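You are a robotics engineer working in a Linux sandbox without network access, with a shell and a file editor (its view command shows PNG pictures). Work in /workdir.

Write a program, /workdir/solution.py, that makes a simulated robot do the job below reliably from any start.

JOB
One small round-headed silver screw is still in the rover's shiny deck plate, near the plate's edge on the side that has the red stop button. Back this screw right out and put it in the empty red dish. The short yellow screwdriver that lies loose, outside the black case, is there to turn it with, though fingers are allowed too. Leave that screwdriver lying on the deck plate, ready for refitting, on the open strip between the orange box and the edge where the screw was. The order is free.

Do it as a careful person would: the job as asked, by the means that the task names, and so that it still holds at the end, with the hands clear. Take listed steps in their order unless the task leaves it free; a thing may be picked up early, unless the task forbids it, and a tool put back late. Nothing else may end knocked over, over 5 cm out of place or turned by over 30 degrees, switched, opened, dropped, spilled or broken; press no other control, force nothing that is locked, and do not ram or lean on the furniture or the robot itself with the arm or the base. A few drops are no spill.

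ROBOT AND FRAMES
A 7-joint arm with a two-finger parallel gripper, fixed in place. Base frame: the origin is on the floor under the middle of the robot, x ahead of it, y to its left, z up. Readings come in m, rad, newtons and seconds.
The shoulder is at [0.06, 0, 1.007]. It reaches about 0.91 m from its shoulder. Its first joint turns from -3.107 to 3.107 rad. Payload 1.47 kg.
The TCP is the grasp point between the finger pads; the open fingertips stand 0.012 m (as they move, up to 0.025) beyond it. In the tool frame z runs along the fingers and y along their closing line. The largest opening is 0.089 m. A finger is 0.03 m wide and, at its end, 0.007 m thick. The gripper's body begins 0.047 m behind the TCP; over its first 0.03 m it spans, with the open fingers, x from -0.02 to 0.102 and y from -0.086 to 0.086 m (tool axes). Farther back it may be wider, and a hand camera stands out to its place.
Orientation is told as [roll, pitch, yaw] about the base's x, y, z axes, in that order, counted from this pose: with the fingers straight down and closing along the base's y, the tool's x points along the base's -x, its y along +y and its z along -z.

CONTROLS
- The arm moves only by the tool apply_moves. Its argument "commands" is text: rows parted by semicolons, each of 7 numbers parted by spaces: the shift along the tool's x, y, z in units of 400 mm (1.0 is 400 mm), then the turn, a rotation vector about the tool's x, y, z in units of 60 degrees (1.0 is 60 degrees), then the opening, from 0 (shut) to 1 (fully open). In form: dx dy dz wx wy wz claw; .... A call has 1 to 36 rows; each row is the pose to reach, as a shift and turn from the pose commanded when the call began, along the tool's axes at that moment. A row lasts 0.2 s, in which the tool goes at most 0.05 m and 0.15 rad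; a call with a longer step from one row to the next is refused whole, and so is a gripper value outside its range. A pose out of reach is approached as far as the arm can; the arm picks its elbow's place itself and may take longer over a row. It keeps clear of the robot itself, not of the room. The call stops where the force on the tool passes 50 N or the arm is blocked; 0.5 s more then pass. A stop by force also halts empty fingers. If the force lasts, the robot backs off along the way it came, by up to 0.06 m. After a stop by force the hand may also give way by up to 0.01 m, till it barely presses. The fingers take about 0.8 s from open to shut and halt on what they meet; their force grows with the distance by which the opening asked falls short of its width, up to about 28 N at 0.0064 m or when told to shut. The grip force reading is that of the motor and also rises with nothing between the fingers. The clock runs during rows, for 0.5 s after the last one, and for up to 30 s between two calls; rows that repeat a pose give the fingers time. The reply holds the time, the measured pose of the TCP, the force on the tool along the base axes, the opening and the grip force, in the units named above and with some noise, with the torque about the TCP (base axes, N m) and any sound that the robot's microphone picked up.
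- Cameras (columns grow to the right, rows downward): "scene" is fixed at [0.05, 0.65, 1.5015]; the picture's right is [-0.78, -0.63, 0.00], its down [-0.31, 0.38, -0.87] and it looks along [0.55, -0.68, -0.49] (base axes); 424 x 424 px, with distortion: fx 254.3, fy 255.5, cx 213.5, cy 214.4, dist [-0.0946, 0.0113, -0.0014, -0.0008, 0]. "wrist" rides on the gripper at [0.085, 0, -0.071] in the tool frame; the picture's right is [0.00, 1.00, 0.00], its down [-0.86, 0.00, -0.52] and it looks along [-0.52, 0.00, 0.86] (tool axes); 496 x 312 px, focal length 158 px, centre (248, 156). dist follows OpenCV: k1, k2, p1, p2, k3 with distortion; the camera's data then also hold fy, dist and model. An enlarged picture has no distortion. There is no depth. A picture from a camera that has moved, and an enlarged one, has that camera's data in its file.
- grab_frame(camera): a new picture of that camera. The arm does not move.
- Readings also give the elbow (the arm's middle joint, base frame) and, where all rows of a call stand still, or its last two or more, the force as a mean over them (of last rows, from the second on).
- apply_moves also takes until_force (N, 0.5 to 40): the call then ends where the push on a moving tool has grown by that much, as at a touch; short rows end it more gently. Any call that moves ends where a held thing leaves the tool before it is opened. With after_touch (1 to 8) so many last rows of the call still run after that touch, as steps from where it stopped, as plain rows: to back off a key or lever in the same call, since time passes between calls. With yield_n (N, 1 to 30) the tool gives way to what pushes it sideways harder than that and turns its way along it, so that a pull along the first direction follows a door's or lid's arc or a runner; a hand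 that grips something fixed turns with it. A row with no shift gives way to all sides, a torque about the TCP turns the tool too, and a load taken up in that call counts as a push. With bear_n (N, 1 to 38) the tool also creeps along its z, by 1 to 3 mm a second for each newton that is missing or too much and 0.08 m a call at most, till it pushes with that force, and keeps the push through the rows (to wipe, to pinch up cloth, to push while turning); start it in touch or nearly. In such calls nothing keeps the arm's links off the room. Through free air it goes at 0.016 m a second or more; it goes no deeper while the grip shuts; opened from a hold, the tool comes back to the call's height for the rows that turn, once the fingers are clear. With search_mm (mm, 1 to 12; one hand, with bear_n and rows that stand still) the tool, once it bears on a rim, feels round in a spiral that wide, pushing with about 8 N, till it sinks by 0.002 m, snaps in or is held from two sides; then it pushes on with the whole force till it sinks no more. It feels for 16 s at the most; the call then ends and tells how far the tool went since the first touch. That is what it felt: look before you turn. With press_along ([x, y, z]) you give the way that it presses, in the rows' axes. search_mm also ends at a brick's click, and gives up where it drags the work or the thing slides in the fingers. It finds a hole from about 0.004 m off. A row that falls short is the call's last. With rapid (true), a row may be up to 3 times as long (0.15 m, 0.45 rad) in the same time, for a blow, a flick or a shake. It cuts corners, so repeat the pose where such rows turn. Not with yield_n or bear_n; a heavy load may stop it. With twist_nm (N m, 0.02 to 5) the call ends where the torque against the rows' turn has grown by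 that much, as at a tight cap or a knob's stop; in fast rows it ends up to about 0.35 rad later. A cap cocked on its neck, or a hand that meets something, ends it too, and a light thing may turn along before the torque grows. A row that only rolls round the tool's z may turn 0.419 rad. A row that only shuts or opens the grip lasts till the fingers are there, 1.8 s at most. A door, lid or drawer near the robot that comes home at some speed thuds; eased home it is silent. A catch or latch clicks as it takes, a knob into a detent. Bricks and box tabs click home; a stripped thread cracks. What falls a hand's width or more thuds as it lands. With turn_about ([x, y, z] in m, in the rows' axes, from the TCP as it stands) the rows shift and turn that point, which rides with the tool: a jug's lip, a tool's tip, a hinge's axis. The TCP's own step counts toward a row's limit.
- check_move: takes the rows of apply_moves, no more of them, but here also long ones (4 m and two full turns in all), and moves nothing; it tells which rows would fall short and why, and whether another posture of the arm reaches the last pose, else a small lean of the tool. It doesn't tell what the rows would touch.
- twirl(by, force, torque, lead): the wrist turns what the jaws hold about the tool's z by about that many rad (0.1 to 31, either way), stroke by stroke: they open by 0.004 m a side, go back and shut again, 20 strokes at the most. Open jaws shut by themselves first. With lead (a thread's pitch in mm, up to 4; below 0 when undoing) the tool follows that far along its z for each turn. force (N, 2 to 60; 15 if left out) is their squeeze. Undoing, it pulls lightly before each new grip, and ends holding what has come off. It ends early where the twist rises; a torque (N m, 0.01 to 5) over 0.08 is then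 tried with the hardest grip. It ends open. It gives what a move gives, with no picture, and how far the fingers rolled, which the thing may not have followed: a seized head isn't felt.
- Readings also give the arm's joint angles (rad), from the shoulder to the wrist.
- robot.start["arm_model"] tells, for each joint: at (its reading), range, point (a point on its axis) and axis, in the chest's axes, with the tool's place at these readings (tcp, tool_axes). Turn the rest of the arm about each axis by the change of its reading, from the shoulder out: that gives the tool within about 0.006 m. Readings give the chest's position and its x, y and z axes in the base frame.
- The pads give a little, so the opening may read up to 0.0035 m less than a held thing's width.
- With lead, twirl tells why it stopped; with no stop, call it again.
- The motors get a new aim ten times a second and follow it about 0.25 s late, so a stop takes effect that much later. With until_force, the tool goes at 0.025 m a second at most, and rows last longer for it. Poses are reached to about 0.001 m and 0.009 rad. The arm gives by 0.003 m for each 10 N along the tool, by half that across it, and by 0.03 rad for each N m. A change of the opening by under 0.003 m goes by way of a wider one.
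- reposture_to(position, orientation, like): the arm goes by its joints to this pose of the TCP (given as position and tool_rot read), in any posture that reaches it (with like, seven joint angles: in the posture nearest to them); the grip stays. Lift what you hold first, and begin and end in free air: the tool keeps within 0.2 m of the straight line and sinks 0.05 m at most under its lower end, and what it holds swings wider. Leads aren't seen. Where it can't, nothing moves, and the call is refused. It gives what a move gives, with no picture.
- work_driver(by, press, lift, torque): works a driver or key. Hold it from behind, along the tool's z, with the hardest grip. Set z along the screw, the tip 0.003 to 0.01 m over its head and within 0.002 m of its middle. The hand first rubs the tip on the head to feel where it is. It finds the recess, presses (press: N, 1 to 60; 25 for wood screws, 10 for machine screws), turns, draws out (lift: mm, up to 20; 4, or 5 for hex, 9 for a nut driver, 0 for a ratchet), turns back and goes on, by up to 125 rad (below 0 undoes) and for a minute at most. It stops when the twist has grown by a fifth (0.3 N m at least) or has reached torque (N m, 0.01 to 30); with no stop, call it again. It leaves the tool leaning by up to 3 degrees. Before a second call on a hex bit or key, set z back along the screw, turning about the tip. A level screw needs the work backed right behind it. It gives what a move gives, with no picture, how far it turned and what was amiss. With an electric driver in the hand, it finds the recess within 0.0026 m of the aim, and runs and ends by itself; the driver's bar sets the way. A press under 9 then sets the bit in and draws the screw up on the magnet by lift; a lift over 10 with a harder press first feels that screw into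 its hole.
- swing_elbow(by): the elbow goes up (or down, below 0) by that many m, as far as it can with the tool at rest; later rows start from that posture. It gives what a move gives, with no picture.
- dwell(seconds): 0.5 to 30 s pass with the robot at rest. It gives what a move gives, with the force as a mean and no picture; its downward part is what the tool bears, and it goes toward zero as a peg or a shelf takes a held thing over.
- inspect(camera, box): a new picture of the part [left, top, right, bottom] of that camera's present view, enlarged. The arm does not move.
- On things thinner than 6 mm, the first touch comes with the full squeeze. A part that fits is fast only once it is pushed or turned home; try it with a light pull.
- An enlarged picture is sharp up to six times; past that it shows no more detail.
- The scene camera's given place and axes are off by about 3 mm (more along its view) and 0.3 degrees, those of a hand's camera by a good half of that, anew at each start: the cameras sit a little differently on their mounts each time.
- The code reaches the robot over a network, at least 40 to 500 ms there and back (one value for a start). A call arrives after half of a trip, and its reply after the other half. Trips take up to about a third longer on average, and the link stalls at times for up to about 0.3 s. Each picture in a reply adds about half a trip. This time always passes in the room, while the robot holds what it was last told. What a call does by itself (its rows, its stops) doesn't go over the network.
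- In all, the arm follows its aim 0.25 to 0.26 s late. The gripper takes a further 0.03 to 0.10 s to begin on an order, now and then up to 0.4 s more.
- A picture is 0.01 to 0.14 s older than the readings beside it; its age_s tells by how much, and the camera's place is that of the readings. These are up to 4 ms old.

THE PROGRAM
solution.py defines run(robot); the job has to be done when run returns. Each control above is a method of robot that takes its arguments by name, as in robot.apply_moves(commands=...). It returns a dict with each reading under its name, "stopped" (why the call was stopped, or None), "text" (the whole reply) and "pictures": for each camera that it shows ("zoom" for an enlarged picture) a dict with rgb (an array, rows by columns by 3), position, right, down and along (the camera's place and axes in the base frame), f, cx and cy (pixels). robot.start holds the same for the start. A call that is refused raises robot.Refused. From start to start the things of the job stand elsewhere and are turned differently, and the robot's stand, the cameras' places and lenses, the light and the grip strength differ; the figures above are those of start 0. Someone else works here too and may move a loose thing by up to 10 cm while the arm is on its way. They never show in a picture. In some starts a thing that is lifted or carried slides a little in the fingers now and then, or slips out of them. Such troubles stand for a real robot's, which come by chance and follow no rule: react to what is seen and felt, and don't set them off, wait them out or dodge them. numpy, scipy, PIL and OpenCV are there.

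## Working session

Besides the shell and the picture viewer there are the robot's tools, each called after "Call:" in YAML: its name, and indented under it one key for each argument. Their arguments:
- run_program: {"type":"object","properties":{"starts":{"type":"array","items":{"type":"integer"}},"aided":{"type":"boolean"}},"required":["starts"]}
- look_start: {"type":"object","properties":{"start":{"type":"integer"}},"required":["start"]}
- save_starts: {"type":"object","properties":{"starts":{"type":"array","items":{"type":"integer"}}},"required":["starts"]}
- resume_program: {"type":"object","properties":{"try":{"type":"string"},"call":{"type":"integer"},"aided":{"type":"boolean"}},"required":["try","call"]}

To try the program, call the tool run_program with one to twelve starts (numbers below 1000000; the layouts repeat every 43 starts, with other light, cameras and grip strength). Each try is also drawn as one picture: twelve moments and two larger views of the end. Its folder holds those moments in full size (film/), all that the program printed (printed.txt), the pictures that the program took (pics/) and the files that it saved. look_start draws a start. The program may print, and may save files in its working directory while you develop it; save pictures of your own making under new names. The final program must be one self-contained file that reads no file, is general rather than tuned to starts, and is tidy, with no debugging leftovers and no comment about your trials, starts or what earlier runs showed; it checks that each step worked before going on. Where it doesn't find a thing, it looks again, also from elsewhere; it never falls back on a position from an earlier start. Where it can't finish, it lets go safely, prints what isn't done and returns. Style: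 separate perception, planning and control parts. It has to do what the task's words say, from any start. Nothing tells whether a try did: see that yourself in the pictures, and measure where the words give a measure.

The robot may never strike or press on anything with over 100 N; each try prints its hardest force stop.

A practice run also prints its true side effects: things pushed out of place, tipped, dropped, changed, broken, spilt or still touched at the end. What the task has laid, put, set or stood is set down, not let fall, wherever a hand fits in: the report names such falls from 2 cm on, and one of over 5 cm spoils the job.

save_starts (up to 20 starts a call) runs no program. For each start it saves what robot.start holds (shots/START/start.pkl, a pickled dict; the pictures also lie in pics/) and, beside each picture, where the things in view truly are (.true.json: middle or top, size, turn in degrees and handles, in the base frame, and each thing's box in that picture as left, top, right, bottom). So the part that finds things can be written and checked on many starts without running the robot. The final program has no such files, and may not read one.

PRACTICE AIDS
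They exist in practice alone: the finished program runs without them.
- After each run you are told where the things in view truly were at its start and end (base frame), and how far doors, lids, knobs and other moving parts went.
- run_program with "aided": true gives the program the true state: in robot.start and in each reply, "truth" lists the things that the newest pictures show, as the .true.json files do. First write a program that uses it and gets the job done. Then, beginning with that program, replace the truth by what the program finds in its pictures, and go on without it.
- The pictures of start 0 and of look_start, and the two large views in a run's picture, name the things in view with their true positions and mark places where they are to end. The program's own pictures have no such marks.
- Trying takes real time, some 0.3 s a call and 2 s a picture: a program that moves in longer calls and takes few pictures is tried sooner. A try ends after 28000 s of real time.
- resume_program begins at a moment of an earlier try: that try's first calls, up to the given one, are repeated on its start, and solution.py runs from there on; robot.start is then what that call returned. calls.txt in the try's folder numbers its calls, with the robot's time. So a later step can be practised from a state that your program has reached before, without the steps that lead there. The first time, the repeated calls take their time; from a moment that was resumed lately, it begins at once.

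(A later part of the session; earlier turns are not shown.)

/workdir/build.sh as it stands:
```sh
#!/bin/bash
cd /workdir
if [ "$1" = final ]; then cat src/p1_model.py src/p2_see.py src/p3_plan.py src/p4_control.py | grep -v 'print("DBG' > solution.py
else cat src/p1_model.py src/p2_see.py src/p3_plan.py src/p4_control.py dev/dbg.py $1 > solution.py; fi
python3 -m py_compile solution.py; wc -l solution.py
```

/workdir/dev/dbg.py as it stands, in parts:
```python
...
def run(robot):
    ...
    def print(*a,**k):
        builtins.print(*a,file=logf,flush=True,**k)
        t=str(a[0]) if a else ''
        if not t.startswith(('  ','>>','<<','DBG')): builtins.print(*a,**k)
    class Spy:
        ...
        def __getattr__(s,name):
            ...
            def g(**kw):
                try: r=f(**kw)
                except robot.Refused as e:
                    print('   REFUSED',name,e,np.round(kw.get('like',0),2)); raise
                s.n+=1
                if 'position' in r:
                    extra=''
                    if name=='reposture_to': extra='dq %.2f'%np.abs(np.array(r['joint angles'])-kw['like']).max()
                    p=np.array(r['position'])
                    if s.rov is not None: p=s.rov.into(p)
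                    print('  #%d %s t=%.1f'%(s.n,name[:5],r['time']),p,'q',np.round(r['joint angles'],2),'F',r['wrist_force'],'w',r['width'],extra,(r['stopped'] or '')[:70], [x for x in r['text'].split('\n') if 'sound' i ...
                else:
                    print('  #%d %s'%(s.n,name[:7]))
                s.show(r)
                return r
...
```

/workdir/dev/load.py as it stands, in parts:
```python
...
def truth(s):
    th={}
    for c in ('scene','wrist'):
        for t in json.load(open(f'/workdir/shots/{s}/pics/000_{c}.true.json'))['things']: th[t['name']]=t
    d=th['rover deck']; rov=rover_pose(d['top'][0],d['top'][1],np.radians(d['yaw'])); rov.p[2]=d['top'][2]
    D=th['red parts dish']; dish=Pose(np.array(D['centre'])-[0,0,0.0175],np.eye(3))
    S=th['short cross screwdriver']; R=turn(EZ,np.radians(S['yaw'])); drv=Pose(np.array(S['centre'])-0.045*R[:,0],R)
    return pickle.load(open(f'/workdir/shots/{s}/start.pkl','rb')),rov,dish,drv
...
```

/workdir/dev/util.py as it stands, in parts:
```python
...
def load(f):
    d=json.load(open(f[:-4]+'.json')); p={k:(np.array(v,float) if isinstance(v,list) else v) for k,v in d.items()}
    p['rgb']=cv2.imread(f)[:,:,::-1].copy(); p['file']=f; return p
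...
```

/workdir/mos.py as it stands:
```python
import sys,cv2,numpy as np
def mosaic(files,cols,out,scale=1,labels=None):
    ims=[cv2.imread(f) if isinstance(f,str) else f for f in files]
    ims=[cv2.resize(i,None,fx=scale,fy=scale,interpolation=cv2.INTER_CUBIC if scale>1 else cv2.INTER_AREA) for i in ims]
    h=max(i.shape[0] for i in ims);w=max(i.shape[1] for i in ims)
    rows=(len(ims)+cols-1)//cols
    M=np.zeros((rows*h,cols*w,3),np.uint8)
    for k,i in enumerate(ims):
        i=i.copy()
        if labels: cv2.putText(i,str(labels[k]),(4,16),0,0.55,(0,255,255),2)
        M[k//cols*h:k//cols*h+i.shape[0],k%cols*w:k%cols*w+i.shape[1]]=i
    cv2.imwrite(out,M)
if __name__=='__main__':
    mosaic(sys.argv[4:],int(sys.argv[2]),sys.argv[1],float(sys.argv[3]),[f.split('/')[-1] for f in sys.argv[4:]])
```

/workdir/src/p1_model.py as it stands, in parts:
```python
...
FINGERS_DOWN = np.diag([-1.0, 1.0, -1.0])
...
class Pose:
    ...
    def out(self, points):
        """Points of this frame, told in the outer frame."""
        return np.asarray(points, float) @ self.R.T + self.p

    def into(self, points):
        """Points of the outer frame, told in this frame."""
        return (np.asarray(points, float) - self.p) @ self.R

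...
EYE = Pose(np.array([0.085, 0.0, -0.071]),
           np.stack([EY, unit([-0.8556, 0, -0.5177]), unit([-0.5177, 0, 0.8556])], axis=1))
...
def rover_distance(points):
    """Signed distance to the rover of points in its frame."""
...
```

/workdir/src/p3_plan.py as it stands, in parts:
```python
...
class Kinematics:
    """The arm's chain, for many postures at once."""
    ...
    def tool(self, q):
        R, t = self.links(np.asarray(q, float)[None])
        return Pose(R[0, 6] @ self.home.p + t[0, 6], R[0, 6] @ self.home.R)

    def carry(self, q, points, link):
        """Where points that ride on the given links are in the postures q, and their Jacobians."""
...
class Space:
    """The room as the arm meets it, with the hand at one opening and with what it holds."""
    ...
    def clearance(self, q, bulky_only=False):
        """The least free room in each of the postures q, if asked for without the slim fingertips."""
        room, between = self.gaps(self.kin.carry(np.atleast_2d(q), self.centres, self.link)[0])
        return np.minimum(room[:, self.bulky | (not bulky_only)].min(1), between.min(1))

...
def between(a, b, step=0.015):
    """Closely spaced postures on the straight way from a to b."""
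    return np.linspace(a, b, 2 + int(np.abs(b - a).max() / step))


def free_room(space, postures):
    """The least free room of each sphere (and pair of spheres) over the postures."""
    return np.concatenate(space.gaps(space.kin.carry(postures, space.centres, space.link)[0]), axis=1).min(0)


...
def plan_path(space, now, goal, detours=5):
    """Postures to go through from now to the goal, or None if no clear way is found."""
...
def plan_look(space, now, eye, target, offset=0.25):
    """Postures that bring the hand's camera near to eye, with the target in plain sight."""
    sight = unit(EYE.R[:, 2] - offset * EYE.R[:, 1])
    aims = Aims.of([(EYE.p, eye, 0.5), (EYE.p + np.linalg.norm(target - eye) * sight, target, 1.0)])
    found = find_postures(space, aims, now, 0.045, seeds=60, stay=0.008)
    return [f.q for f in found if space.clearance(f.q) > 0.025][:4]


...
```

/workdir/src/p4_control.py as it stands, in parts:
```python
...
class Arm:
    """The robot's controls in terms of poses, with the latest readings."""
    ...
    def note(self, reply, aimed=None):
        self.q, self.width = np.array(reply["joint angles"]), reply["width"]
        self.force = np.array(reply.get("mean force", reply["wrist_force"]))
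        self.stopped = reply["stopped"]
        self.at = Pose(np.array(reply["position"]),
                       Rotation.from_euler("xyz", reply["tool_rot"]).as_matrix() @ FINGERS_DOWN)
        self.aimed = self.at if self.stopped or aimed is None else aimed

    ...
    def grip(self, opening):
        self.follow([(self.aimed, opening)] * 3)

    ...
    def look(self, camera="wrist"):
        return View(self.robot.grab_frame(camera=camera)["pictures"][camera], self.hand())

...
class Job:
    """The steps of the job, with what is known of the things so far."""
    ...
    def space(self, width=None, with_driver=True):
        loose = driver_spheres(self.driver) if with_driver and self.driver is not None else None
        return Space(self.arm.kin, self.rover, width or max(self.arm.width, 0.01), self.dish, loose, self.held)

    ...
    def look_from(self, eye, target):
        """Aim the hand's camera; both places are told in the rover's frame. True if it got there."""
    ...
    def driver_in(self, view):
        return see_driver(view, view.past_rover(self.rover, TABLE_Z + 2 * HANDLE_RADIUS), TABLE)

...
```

View /workdir/tmp/m.png

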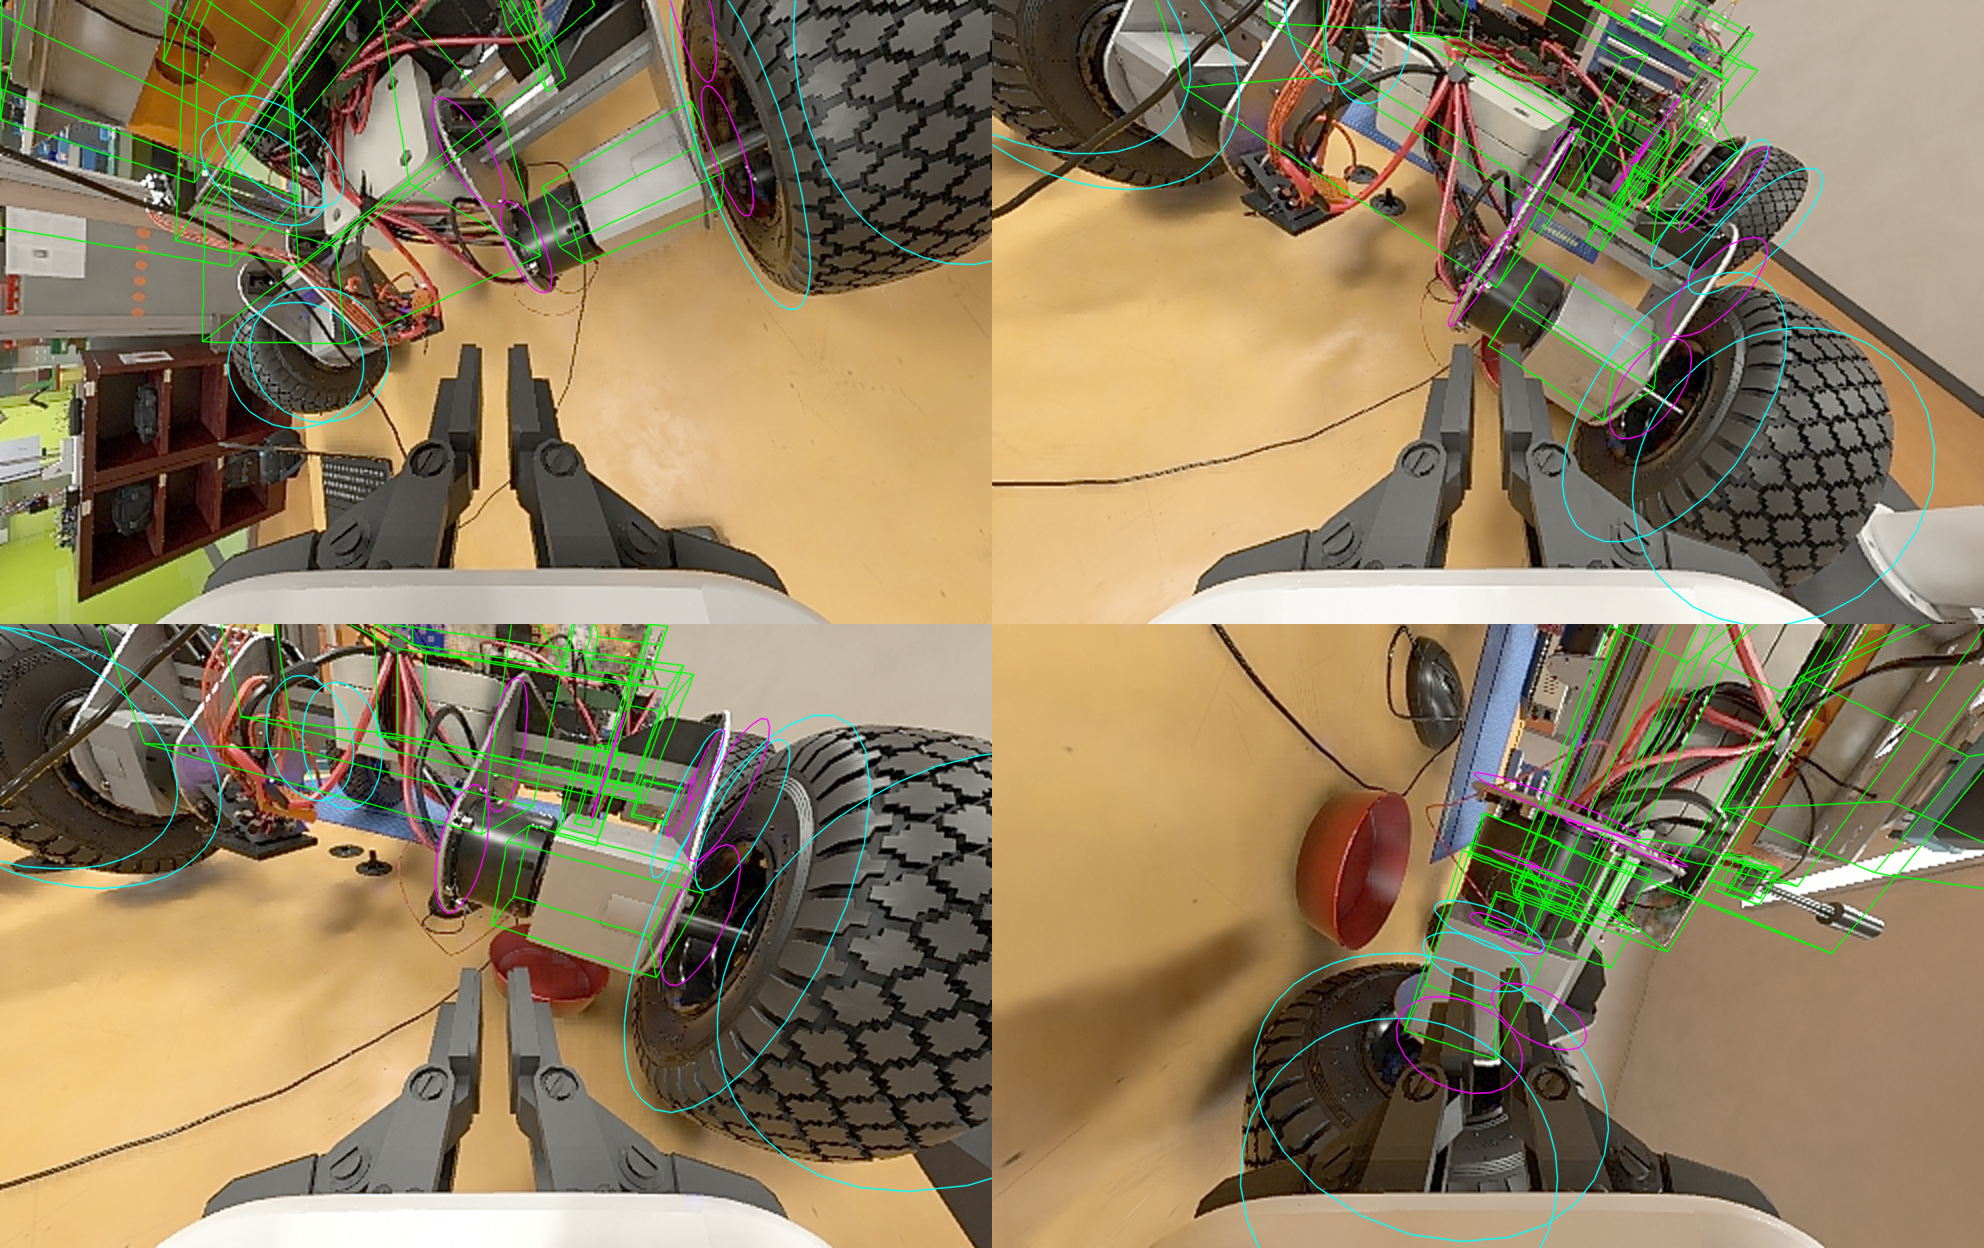

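View /workdir/tmp/m2.png

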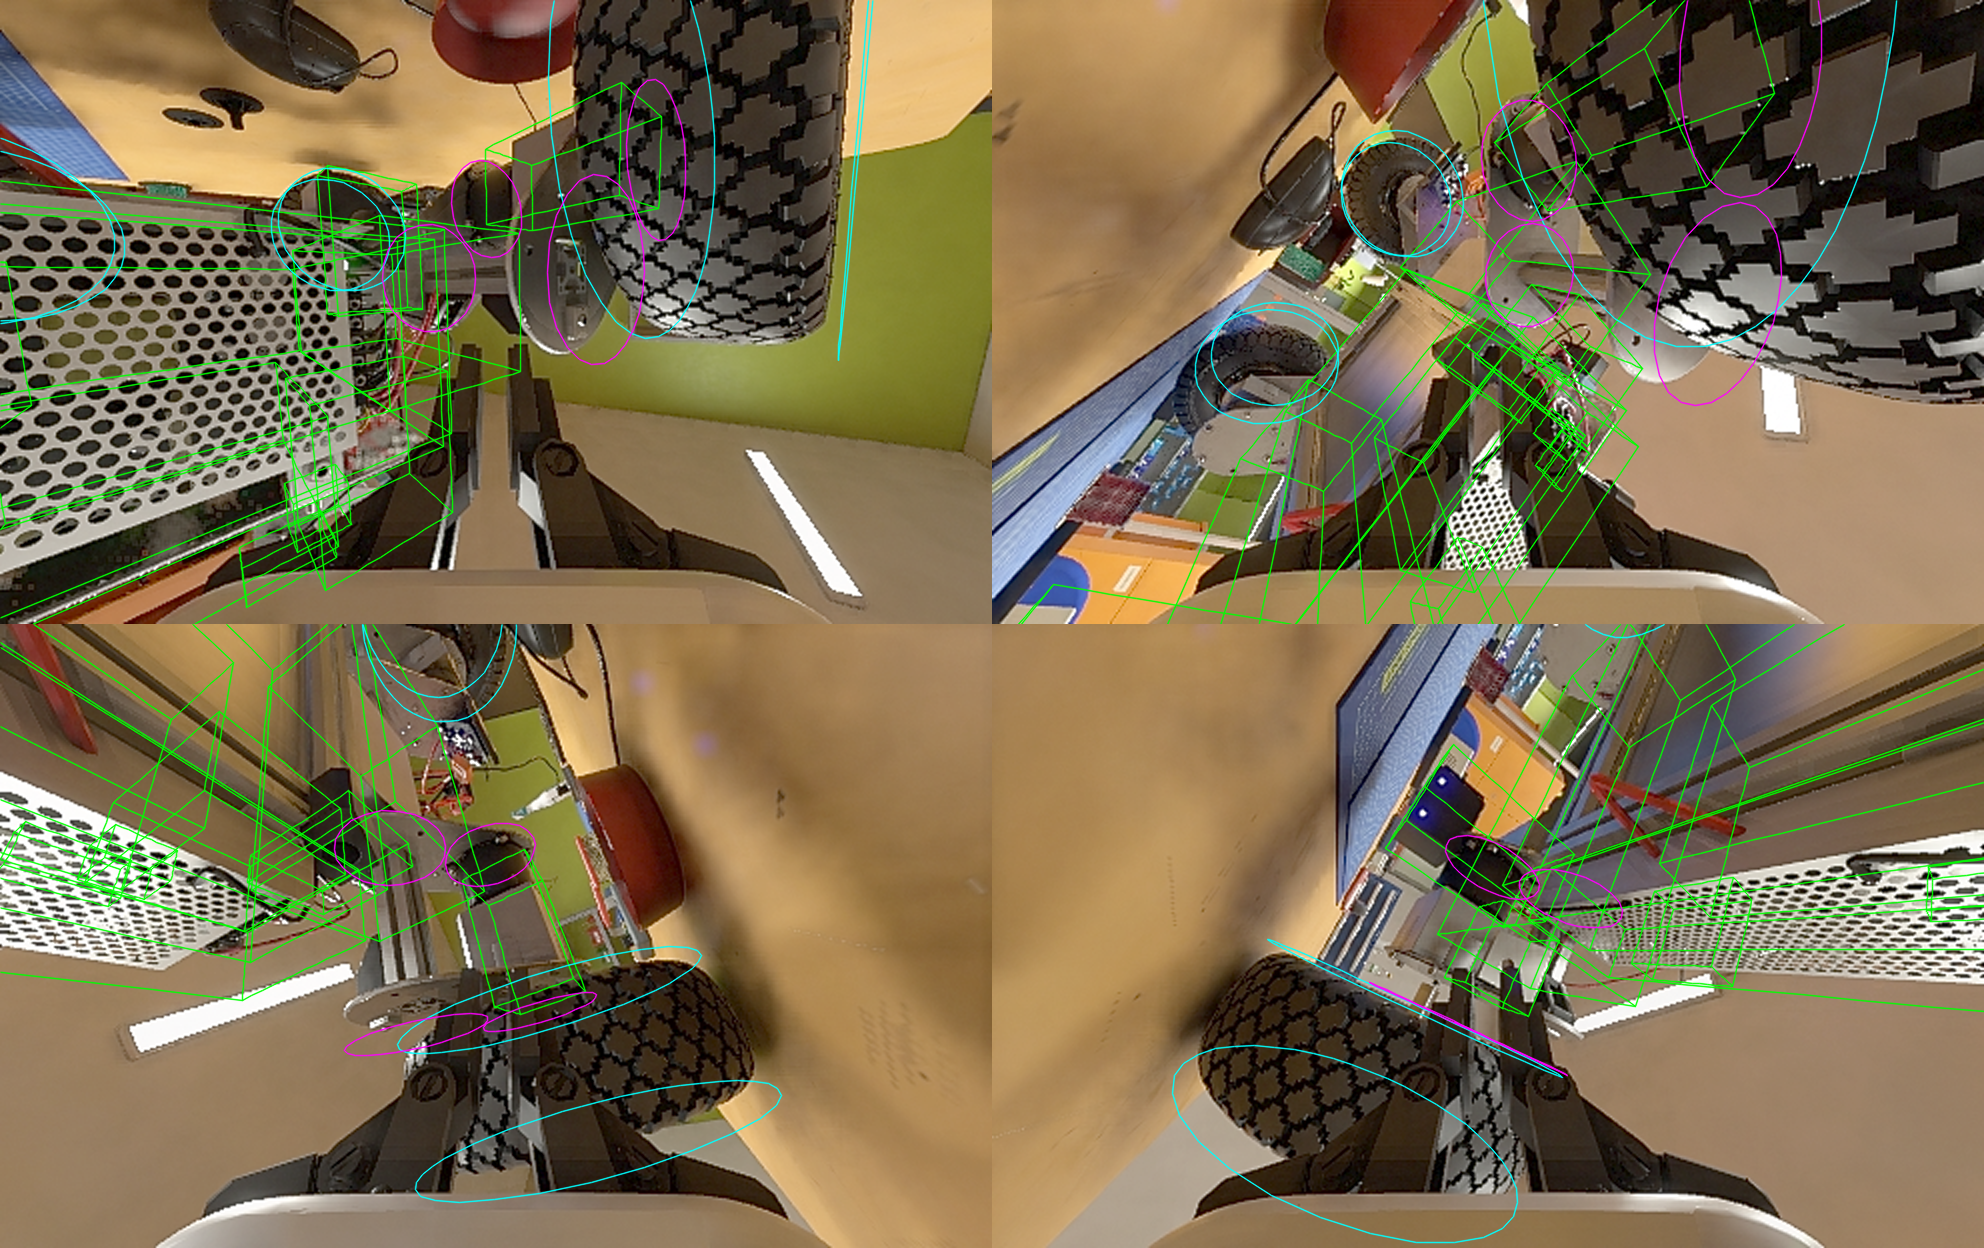

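```bash
cd /workdir; head -c 900 runs/016_start10/calls.txt; echo; cat > tmp/dq.py <<'E'
import re,glob,numpy as np,os
np.set_printoptions(precision=2,suppress=True,linewidth=200)
for d in sorted(glob.glob('runs/01[4-9]*')):
    log=open(d+('/log.txt' if os.path.exists(d+'/log.txt') else '/printed.txt')).read().split('\n')
    prev=None
    for l in log:
        m=re.search(r'#(\d+) (\w+) t=.*q \[([^\]]*)\]',l)
        if 'REFUSED' in l: print(d[5:],'REF from',prev,'to',l[l.rindex('['):])
        if m:
            q=np.array(m[3].split(),float); k=re.search(r'dq (\S+)',l)
            if k and float(k[1])>0.11: print(d[5:],m[1],'from',prev,'got',q,k[1])
            prev=q
E
python3 tmp/dq.py; python3 -c "
import pickle;s=pickle.load(open('shots/10/start.pkl','rb'));print(s['arm_model']['range'])"
```

```text
1 2.5 s apply_moves
2 5.0 s reposture_to
3 8.4 s reposture_to
4 9.7 s reposture_to
5 9.9 s grab_frame
6 12.9 s reposture_to
7 13.1 s grab_frame
8 15.3 s reposture_to
9 15.4 s grab_frame
10 23.0 s reposture_to
11 25.0 s reposture_to
12 25.2 s grab_frame
13 29.0 s reposture_to
14 31.4 s reposture_to
15 32.8 s reposture_to
16 38.0 s reposture_to
17 39.5 s reposture_to
18 40.5 s reposture_to
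19 40.7 s grab_frame
20 45.0 s reposture_to
21 46.5 s reposture_to
22 47.5 s reposture_to
23 47.7 s grab_frame
24 52.8 s reposture_to
25 54.9 s reposture_to
26 56.2 s reposture_to
27 57.4 s reposture_to
28 57.5 s grab_frame
29 61.4 s reposture_to
30 62.9 s reposture_to
31 63.1 s grab_frame
32 66.2 s reposture_to
33 66.4 s grab_frame

014_start1 REF from [ 1.12 -0.39 -0.94  2.24 -1.75 -0.48 -2.28] to [0.993875249731344, -0.4785630184136826, -0.8631961695352328, 2.0637653908233276, -1.1029627876540085, 0.2175791035310296, -2.150900844399236]
015_start15 REF from [-1.05 -0.5   1.14  2.06 -1.54 -0.57 -1.81] to [-1.   -0.44  1.25  1.92 -1.15  0.16 -1.62]
015_start16 REF from [-1.46 -0.37 -0.08  2.37 -2.04 -0.32 -1.58] to [-1.53 -0.14  0.05  1.86 -0.84  0.71 -1.43]
015_start16 REF from [-1.46 -0.37 -0.08  2.37 -2.04 -0.32 -1.58] to [-1.5  -0.26 -0.01  2.11 -1.44  0.2  -1.51]
015_start17 52 from [ 0.66 -0.02 -0.16  1.96 -0.13  1.38 -1.52] got [ 0.59 -0.03 -0.21  2.23 -0.31  1.14 -1.05] 0.13
015_start18 81 from [ 1.88 -0.71 -1.32  1.58 -0.72  1.54 -1.05] got [ 1.22 -0.72 -0.88  1.77 -0.38  1.3  -1.73] 0.43
015_start4 REF from [ 2.64 -0.84 -1.5   1.03 -0.91  1.89 -2.51] to [ 1.98  0.04 -1.07  2.28 -1.53  1.68 -2.64]
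015_start6 93 from [-1.69  0.77  1.57  1.26 -0.8   1.61 -1.12] got [-2.18  0.8   2.02  1.45 -0.65  1.44 -1.74] 0.21
015_start8 49 from [ 2.81 -0.9  -1.58  0.69 -1.06  1.97 -2.72] got [ 2.57  0.06 -1.93  2.   -0.82  1.2  -1.91] 0.15
015_start8 50 from [ 2.57  0.06 -1.93  2.   -0.82  1.2  -1.91] got [ 2.52  0.09 -2.07  2.18 -0.82  1.06 -1.81] 0.15
015_start8 52 from [ 2.52  0.09 -2.07  2.18 -0.82  1.06 -1.81] got [ 2.49 -0.21 -2.31  2.37 -0.98  0.47 -1.51] 0.14
015_start8 60 from [ 2.5  -0.3  -2.4   2.33 -1.02  0.27 -1.43] got [ 2.42 -0.04 -2.24  2.54 -0.71  0.42 -1.27] 0.14
015_start9 54 from [ 1.3  -0.01 -0.86  1.99 -0.17  1.3   1.5 ] got [ 1.34  0.03 -0.75  2.38 -0.57  0.79  1.48] 0.19
016_start10 2 from [-1.58 -0.66  0.78  1.43  0.54  2.14  2.54] got [-0.92 -0.88  1.08  1.5   0.97  1.62  2.8 ] 0.69
016_start10 14 from [-1.35 -1.66  0.89  0.84  0.94  2.05  0.04] got [-1.16 -1.44  0.97  1.53  1.18  1.93  0.73] 0.29
016_start10 REF from [-1.16 -1.44  0.97  1.53  1.18  1.93  0.73] to [-1.36 -1.67  0.69  2.17  1.87  2.23  1.2 ]
016_start10 REF from [-1.16 -1.44  0.97  1.53  1.18  1.93  0.73] to [-1.26 -1.55  0.83  1.85  1.53  2.08  0.96]
016_start10 15 from [-1.16 -1.44  0.97  1.53  1.18  1.93  0.73] got [-1.12 -1.37  1.01  1.7   1.23  1.87  0.88] 0.14
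016_start10 REF from [-1.12 -1.37  1.01  1.7   1.23  1.87  0.88] to [-1.26 -1.55  0.83  1.85  1.53  2.08  0.96]
[[-3.05433, 3.05433], [-2.02458, 2.05949], [-3.05433, 3.05433], [-0.05236, 3.15905], [-3.05433, 3.05433], [-1.65806, 3.10669], [-3.05433, 3.05433]]
```

```bash
cd /workdir; sed -i "s/extra='dq %.2f'%np.abs(np.array(r\['joint angles'\])-kw\['like'\]).max()/dq=np.abs(np.array(r['joint angles'])-kw['like']).max(); extra='dq %.2f'%dq+(' like %s'%np.round(kw['like'],2) if dq>0.1 else '')/" dev/dbg.py; cat > tmp/l.py <<'E'
exec(open('dev/load.py').read())
for s,q,eye,tg in ((10,[-1.58,-0.66,0.78,1.43,0.54,2.14,2.54],[-0.3, -0.2, 0.15],[-0.27, 0.03, -0.15]),(18,[1.88,-0.71,-1.32,1.58,-0.72,1.54,-1.05],[-0.02, -0.16, 0.24], [-0.02, -0.01, 0.0]),(6,[-1.69,0.77,1.57,1.26,-0.8,1.61,-1.12],[-0.02, -0.16, 0.24], [-0.02, -0.01, 0.0])):
    st,rov,dish,drv=truth(s); kin=Kinematics(st); sp=Space(kin,rov,0.02); q=np.array(q)
    G=plan_look(sp,q,rov.out(eye),rov.out(tg)); P=plan_path(sp,q,G[0]); print(s,np.round(P,2),sp.clearance(P), kin.points[0])
E
python3 tmp/l.py
```

```text
10 [[-1.4  -1.37  0.6   1.47  1.66  2.21  2.66]] [0.0444] [0.06   0.     1.0069]
18 [[ 1.59 -1.05 -0.83  1.73 -0.8   1.52 -1.45]] [0.0968] [ 0.06  -0.     1.007]
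6 [[-2.07  0.95  2.12  1.44 -0.86  1.56 -1.63]] [0.0972] [0.0601 0.     1.007 ]
```

```bash
cd /workdir; cat > dev/explore.py <<'E'

def _run(robot):
    job=Job(robot); job.rover=robot.rov; arm=job.arm
    arm.grip(0.01); sp=job.space(); rng=np.random.default_rng(1); out=[]
    def go(q,like=None):
        pose=arm.kin.tool(q)
        try: r=robot.reposture_to(position=pose.p.tolist(),like=(q if like is None else like).tolist(),orientation=Rotation.from_matrix(pose.R@FINGERS_DOWN).as_euler('xyz').tolist())
        except robot.Refused: return np.full(7,np.nan)
        arm.note(r); return arm.q.copy()
    n=0
    while n<60:
        q=np.clip(arm.q+rng.normal(0,0.45,7),[-2.8,-1.7,-2.8,0.6,-2.8,-0.8,-2.8],[2.8,1.7,2.8,2.7,2.8,2.3,2.8])
        p=job.rover.into(arm.kin.tool(q).p)
        if not(p[2]>0.1 and abs(p[0])<0.5 and p[1]>-0.6) or sp.clearance(between(arm.q,q,0.05)).min()<0.03 or free_room(sp,between(arm.q,q,0.05))[:len(sp.radii)][8:].min()<0.09: continue
        n+=1; a=arm.q.copy(); b=go(q); err=np.linalg.norm(arm.kin.tool(arm.q).p-arm.at.p); c=go(q) if not np.abs(b-q).max()<0.1 else b
        out.append([a,q,b,c,np.full(7,err)])
    np.save('ik.npy',np.array(out))
E
./build.sh dev/explore.py
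```

```text
1404 solution.py
```

Call:
run_program:
  starts: [10]
  aided: true

```text
start 10: the simulator could not run this start; take another
```

```bash
cd /workdir; python3 - <<'E'
import numpy as np
np.set_printoptions(precision=2,suppress=True,linewidth=200)
D=np.load('runs/017_start10/ik.npy')
d=np.abs(D[:,2]-D[:,1]).max(1); print(np.sort(d)); print('fk err mm',D[:,4,0].max()*1000)
for a,q,b,c,e in D[~(d<0.1)]: print('like',q,'d',b-q,'again',np.abs(c-q).max().round(2),'from',np.abs(a-q).max().round(2))
E
```

```text
Traceback (most recent call last):
  File "<stdin>", line 3, in <module>
FileNotFoundError: [Errno 2] No such file or directory: 'runs/017_start10/ik.npy'
```

```bash
cd /workdir; ls runs | tail -3; ls runs/017* 2>/dev/null; cat > tmp/l.py <<'E'
exec(open('dev/load.py').read())
st,rov,dish,drv=truth(10); kin=Kinematics(st); sp=Space(kin,rov,0.01); a=np.array(st['joint angles']); rng=np.random.default_rng(1); n=0;k=0;t=time.time()
while n<60 and k<20000:
        k+=1
        q=np.clip(a+rng.normal(0,0.45,7),[-2.8,-1.7,-2.8,0.6,-2.8,-0.8,-2.8],[2.8,1.7,2.8,2.7,2.8,2.3,2.8])
        p=rov.into(kin.tool(q).p)
        if not(p[2]>0.1 and abs(p[0])<0.5 and p[1]>-0.6) or sp.clearance(between(a,q,0.05)).min()<0.03 or free_room(sp,between(a,q,0.05))[:len(sp.radii)][8:].min()<0.09: continue
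        n+=1; a=q
print(n,k,time.time()-t)
E
python3 tmp/l.py
```

```text
015_start9
016_start10
017_start10
log.txt
pics
printed.txt
solution.py
0 20000 116.1157808303833
```

```bash
cd /workdir; cat > tmp/l.py <<'E'
exec(open('dev/load.py').read())
st,rov,dish,drv=truth(10); kin=Kinematics(st); sp=Space(kin,rov,0.01); a=np.array(st['joint angles']); rng=np.random.default_rng(1); L=[];t=time.time()
for k in range(4000):
        q=np.clip(a+rng.normal(0,0.4,7),[-2.8,-1.7,-2.8,0.6,-2.8,-0.8,-2.8],[2.8,1.7,2.8,2.7,2.8,2.3,2.8])
        p=rov.into(kin.tool(q).p)
        if not(p[2]>0.12 and abs(p[0])<0.45 and p[1]>-0.6) or sp.clearance(between(a,q,0.05)).min()<0.035: continue
        at=kin.carry(between(a,q,0.05),sp.centres,sp.link)[0]
        if (rover_distance(rov.into(at.reshape(-1,3))).reshape(len(at),-1)-sp.radii).min()<0.08: continue
        L.append(q.round(3).tolist()); a=q
        if len(L)==60: break
print(len(L),k,time.time()-t)
open('dev/explore.py','w').write('''
def _run(robot):
    arm=Arm(robot); arm.grip(0.01); out=[]
    def go(q):
        pose=arm.kin.tool(q)
        try: r=robot.reposture_to(position=pose.p.tolist(),like=q.tolist(),orientation=Rotation.from_matrix(pose.R@FINGERS_DOWN).as_euler('xyz').tolist())
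        except robot.Refused: return np.full(7,np.nan)
        arm.note(r); return arm.q.copy()
    for q in np.array(%s):
        a=arm.q.copy(); b=go(q); err=np.linalg.norm(arm.kin.tool(arm.q).p-arm.at.p); c=go(q) if not np.abs(b-q).max()<0.1 else b
        out.append([a,q,b,c,np.full(7,err)])
    np.save('ik.npy',np.array(out))
'''%L)
E
timeout 100 python3 tmp/l.py; ./build.sh dev/explore.py
```

```text
60 117 0.6337318420410156
1399 solution.py
```

Call:
run_program:
  starts: [10]
  aided: true

```text
start 10: the program ran to its end; ended at 111 s after 76 calls; force stops 0; side effects: none; picture: runs/018_start10/film.png
truly, at the start (base frame, m): deck screw middle [0.54, 0.331, 1.073], turned -45.0 degrees; red parts dish middle [0.409, 0.448, 0.767], turned -164.0 degrees; short cross screwdriver middle [0.345, 0.15, 0.76], turned -45.0 degrees; rover deck top [0.627, 0.315, 1.068], turned -45.0 degrees; red stop button middle [0.689, 0.232, 1.138], slid to 0.0 (shut 0.0, open 0.006); rear port wheel middle [0.578, 0.014, 0.878], turned to -4.5 degrees (shut 0.0, open 360.0); helix antenna middle [0.612, 0.372, 1.324], turned -45.0 degrees
truly, at the end (base frame, m): red parts dish middle [0.409, 0.448, 0.767], turned -164.0 degrees; short cross screwdriver middle [0.345, 0.15, 0.76], turned -45.0 degrees; rover deck top [0.627, 0.315, 1.068], turned -45.0 degrees
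truly, parts that move: red stop button slides from 0 (shut) to 6 (open) mm: 0 at the start, 0 to 0 on the way, 0 at the end; rear port wheel turns from 0 (shut) to 360 (open) degrees: -4.5 at the start, -4.5 to -4.5 on the way, -4.5 at the end; camera wing knob turns from -90 (shut) to 0 (open) degrees: -0 at the start, -0 to -0 on the way, -0 at the end; camera head turns from 0 (shut) to 50 (open) degrees: -0 at the start, -0 to -0 on the way, -0 at the end; black cable loop slides from 0 (shut) to 18 (open) mm: -0 at the start, -0 to -0 on the way, -0 at the end; orange box lid turns from 6 (shut) to 118 (open) degrees: 5.8 at the start, 5.8 to 5.8 on the way, 5.8 at the end; front port wheel turns from 0 (shut) to 360 (open) degrees: 2.1 at the start, 2.1 to 2.1 on the way, 2.1 at the end
```

```bash
cd /workdir; python3 - <<'E'
import numpy as np
np.set_printoptions(precision=2,suppress=True,linewidth=200)
D=np.load('runs/018_start10/ik.npy')
d=np.abs(D[:,2]-D[:,1]).max(1); print(np.sort(d)); print('fk err mm',D[:,4,0].max()*1000)
for a,q,b,c,e in D[~(d<0.1)]: print('like',q,'d',b-q,'again',np.abs(c-q).max().round(2),'from',np.abs(a-q).max().round(2))
E
```

```text
[0.   0.   0.01 0.01 0.01 0.01 0.01 0.01 0.01 0.01 0.02 0.02 0.02 0.03 0.03 0.03 0.03 0.03 0.03 0.03 0.03 0.03 0.04 0.04 0.04 0.04 0.04 0.05 0.05 0.05 0.05 0.05 0.06 0.06 0.06 0.07 0.07 0.07 0.07
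 0.08 0.08 0.09 0.09 0.09 0.1  0.12 0.12 0.18 0.19 0.2  0.28 0.43 0.51 0.52 1.35  nan  nan  nan  nan  nan]
fk err mm 1.2307585070613425
like [-1.4   0.05  1.05  0.8   0.81  1.9   2.27] d [ 0.14 -0.02 -0.18  0.    0.03  0.01 -0.01] again 0.17 from 0.31
like [-0.31  0.09 -0.08  1.14 -0.2   1.77  1.01] d [-0.19 -0.    0.2   0.   -0.01  0.    0.01] again 0.2 from 0.45
like [ 1.58 -0.92 -0.65  1.41  1.25  1.12  0.14] d [nan nan nan nan nan nan nan] again nan from 1.21
like [ 1.92 -1.1  -0.76  1.6   0.88  1.29  0.22] d [nan nan nan nan nan nan nan] again nan from 1.55
like [ 1.97 -0.99 -1.08  1.87  1.6   1.17 -0.01] d [nan nan nan nan nan nan nan] again nan from 1.6
like [ 1.91 -1.19 -1.36  1.93  1.48  1.75 -0.01] d [nan nan nan nan nan nan nan] again nan from 1.54
like [ 1.55 -1.34 -1.45  1.51  1.11  1.67 -0.22] d [nan nan nan nan nan nan nan] again nan from 1.18
like [ 1.72 -1.48 -0.86  1.9   0.61  1.57  0.45] d [-0.3   0.43 -0.22 -0.05  0.36  0.34 -0.27] again 0.43 from 0.7
like [ 1.3  -1.25 -1.05  2.17  1.01  1.28  0.43] d [-0.16  0.28 -0.06 -0.02  0.21  0.26 -0.1 ] again 0.3 from 0.64
like [ 1.11 -1.23  0.25  1.82 -0.25  1.71  0.32] d [ 0.52  0.15  0.09 -0.04 -0.34  0.19  0.36] again 0.03 from 0.46
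like [-1.13 -0.03  0.9   0.75  0.22  1.59  0.45] d [ 0.51 -0.   -0.48  0.02 -0.03 -0.01  0.01] again 0.51 from 0.66
like [-1.5  -0.08  1.38  0.8   2.    2.3   0.24] d [ 0.12  0.03 -0.05  0.   -0.08 -0.03 -0.01] again 0.12 from 1.06
like [-1.93 -0.39  0.72  0.6   2.02  2.3   0.75] d [ 0.12  0.03  0.07  0.01 -0.19 -0.05 -0.03] again 0.19 from 0.71
like [-2.17 -0.82  0.51  0.6   1.79  1.73  0.56] d [ 0.35  0.34  1.07  0.07 -1.35 -0.39  0.14] again 0.1 from 0.52
like [-2.8  -0.64 -0.34  0.6   1.82  1.22  0.04] d [ 0.06 -0.01  0.07 -0.01 -0.12 -0.03 -0.  ] again 0.12 from 0.89
```

```bash
cd /workdir; cat > dev/explore.py <<'E'

def _run(robot):
    job=Job(robot); job.rover=robot.rov; arm=job.arm
    for t in robot.start['truth']:
        if t['name']=='red parts dish': c=job.rover.into(t['centre']); print(t)
    for v in job.start_views: job.driver=job.driver_in(v) or job.driver
    arm.grip(0.01)
    for eye in ([-0.05,-0.33,-0.03],[-0.05,-0.36,-0.2],[-0.08,-0.24,-0.15],[0.08,-0.42,-0.2],[0.2,-0.42,-0.15],[-0.07,-0.2,-0.24]):
        if job.look_from(eye,c): arm.look(); print('ok',eye,job.rover.into(arm.at.out(EYE.p)))
        else: print('no',eye)
E
./build.sh dev/explore.py
```

```text
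1397 solution.py
```

Call:
run_program:
  starts: [12,14]
  aided: true

```text
start 12: the program ran to its end; ended at 51 s after 30 calls; force stops 0; side effects: none; picture: runs/019_start12/film.png
truly, at the start (base frame, m): red parts dish middle [0.481, 0.007, 0.787], turned 3.0 degrees; short cross screwdriver middle [0.383, 0.206, 0.76], turned -106.0 degrees; rover deck top [0.728, 0.141, 1.077], turned -90.0 degrees
truly, at the end (base frame, m): red parts dish middle [0.481, 0.007, 0.787], turned 3.0 degrees; rover deck top [0.728, 0.141, 1.077], turned -90.0 degrees; rear port wheel middle [0.474, -0.046, 0.905], turned to 2.6 degrees (shut 0.0, open 360.0); front port wheel middle [0.523, 0.421, 0.883], turned to -0.0 degrees (shut 0.0, open 360.0); computer mouse middle [0.807, 0.263, 0.769], turned -106.0 degrees; rover middle [0.834, 0.159, 1.058], turned -90.0 degrees; red stop button middle [0.716, 0.041, 1.152], slid to 0.0 (shut 0.0, open 0.006)
truly, parts that move: rear port wheel turns from 0 (shut) to 360 (open) degrees: 2.6 at the start, 2.6 to 2.6 on the way, 2.6 at the end; front port wheel turns from 0 (shut) to 360 (open) degrees: -0 at the start, -0 to -0 on the way, -0 at the end; red stop button slides from 0 (shut) to 6 (open) mm: 0 at the start, 0 to 0 on the way, 0 at the end; mouse scroll wheel turns from 0 (shut) to 360 (open) degrees: 0 at the start, 0 to 0 on the way, 0 at the end; orange box lid turns from 6 (shut) to 118 (open) degrees: 5.8 at the start, 5.8 to 5.8 on the way, 5.8 at the end; black cable loop slides from 0 (shut) to 18 (open) mm: -0 at the start, -0 to -0 on the way, -0 at the end; camera wing knob turns from -90 (shut) to 0 (open) degrees: -0 at the start, -0 to -0 on the way, -0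 at the end
{'name': 'red parts dish', 'centre': [0.481, 0.007, 0.787], 'size': [0.128, 0.125, 0.035], 'yaw': 3.0, 'tilt': 24, 'foot_top_z': [0.74, 0.833]}
ok [-0.05, -0.33, -0.03] [-0.0518 -0.3308 -0.0303]
ok [-0.05, -0.36, -0.2] [-0.0334 -0.378  -0.1891]
ok [-0.08, -0.24, -0.15] [-0.0754 -0.2699 -0.1413]
ok [0.08, -0.42, -0.2] [ 0.0875 -0.4184 -0.1684]
ok [0.2, -0.42, -0.15] [ 0.1962 -0.4234 -0.1433]
ok [-0.07, -0.2, -0.24] [-0.0746 -0.2321 -0.2402]

start 14: the program ran to its end; ended at 45 s after 24 calls; force stops 0; side effects: none; picture: runs/019_start14/film.png
truly, at the start (base frame, m): red parts dish middle [0.572, -0.077, 0.807], turned -154.0 degrees; short cross screwdriver middle [0.491, 0.148, 0.76], turned -152.0 degrees; rover deck top [0.717, 0.027, 1.068], turned -90.0 degrees; red stop button middle [0.702, -0.075, 1.138], slid to 0.0 (shut 0.0, open 0.006); helix antenna middle [0.746, 0.079, 1.324], turned -90.0 degrees; rear port wheel middle [0.469, -0.151, 0.878], turned to -3.4 degrees (shut 0.0, open 360.0)
truly, at the end (base frame, m): red parts dish middle [0.572, -0.077, 0.807], turned -154.0 degrees; short cross screwdriver middle [0.491, 0.148, 0.76], turned -152.0 degrees; rover deck top [0.717, 0.027, 1.068], turned -90.0 degrees; rear port wheel middle [0.469, -0.151, 0.878], turned to -3.4 degrees (shut 0.0, open 360.0); rover middle [0.824, 0.047, 1.053], turned -90.0 degrees; front port wheel middle [0.52, 0.317, 0.878], turned to 0.3 degrees (shut 0.0, open 360.0); red stop button middle [0.702, -0.075, 1.138], slid to 0.0 (shut 0.0, open 0.006); computer mouse middle [0.807, 0.163, 0.769], turned -106.0 degrees; battery pack middle [0.901, -0.03, 1.107], turned -90.0 degrees; black cable loop middle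 [0.872, 0.06, 1.184], slid to -0.0 (shut 0.0, open 0.018)
truly, parts that move: red stop button slides from 0 (shut) to 6 (open) mm: 0 at the start, 0 to 0 on the way, 0 at the end; rear port wheel turns from 0 (shut) to 360 (open) degrees: -3.4 at the start, -3.4 to -3.4 on the way, -3.4 at the end; front port wheel turns from 0 (shut) to 360 (open) degrees: 0.3 at the start, 0.3 to 0.3 on the way, 0.3 at the end; black cable loop slides from 0 (shut) to 18 (open) mm: -0 at the start, -0 to -0 on the way, -0 at the end; camera wing knob turns from -90 (shut) to 0 (open) degrees: -0 at the start, -0 to -0 on the way, -0 at the end; orange box lid turns from 6 (shut) to 118 (open) degrees: 5.8 at the start, 5.8 to 5.8 on the way, 5.8 at the end
{'name': 'red parts dish', 'centre': [0.572, -0.077, 0.807], 'size': [0.128, 0.125, 0.035], 'yaw': -154.0, 'tilt': 68, 'foot_top_z': [0.725, 0.889]}
ok [-0.05, -0.33, -0.03] [-0.0499 -0.3292 -0.0282]
ok [-0.05, -0.36, -0.2] [-0.0493 -0.36   -0.1977]
ok [-0.08, -0.24, -0.15] [-0.0829 -0.2531 -0.1564]
ok [0.08, -0.42, -0.2] [ 0.0526 -0.4202 -0.2042]
ok [0.2, -0.42, -0.15] [ 0.219  -0.4202 -0.1356]
ok [-0.07, -0.2, -0.24] [-0.0705 -0.2318 -0.1954]
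```

```bash
cd /workdir; python3 mos.py tmp/m.png 4 1 $(ls runs/019_start12/pics/*wrist.png | tail -n +2) $(ls runs/019_start14/pics/*wrist.png| tail -n +2)
```

```text
(no output)
```

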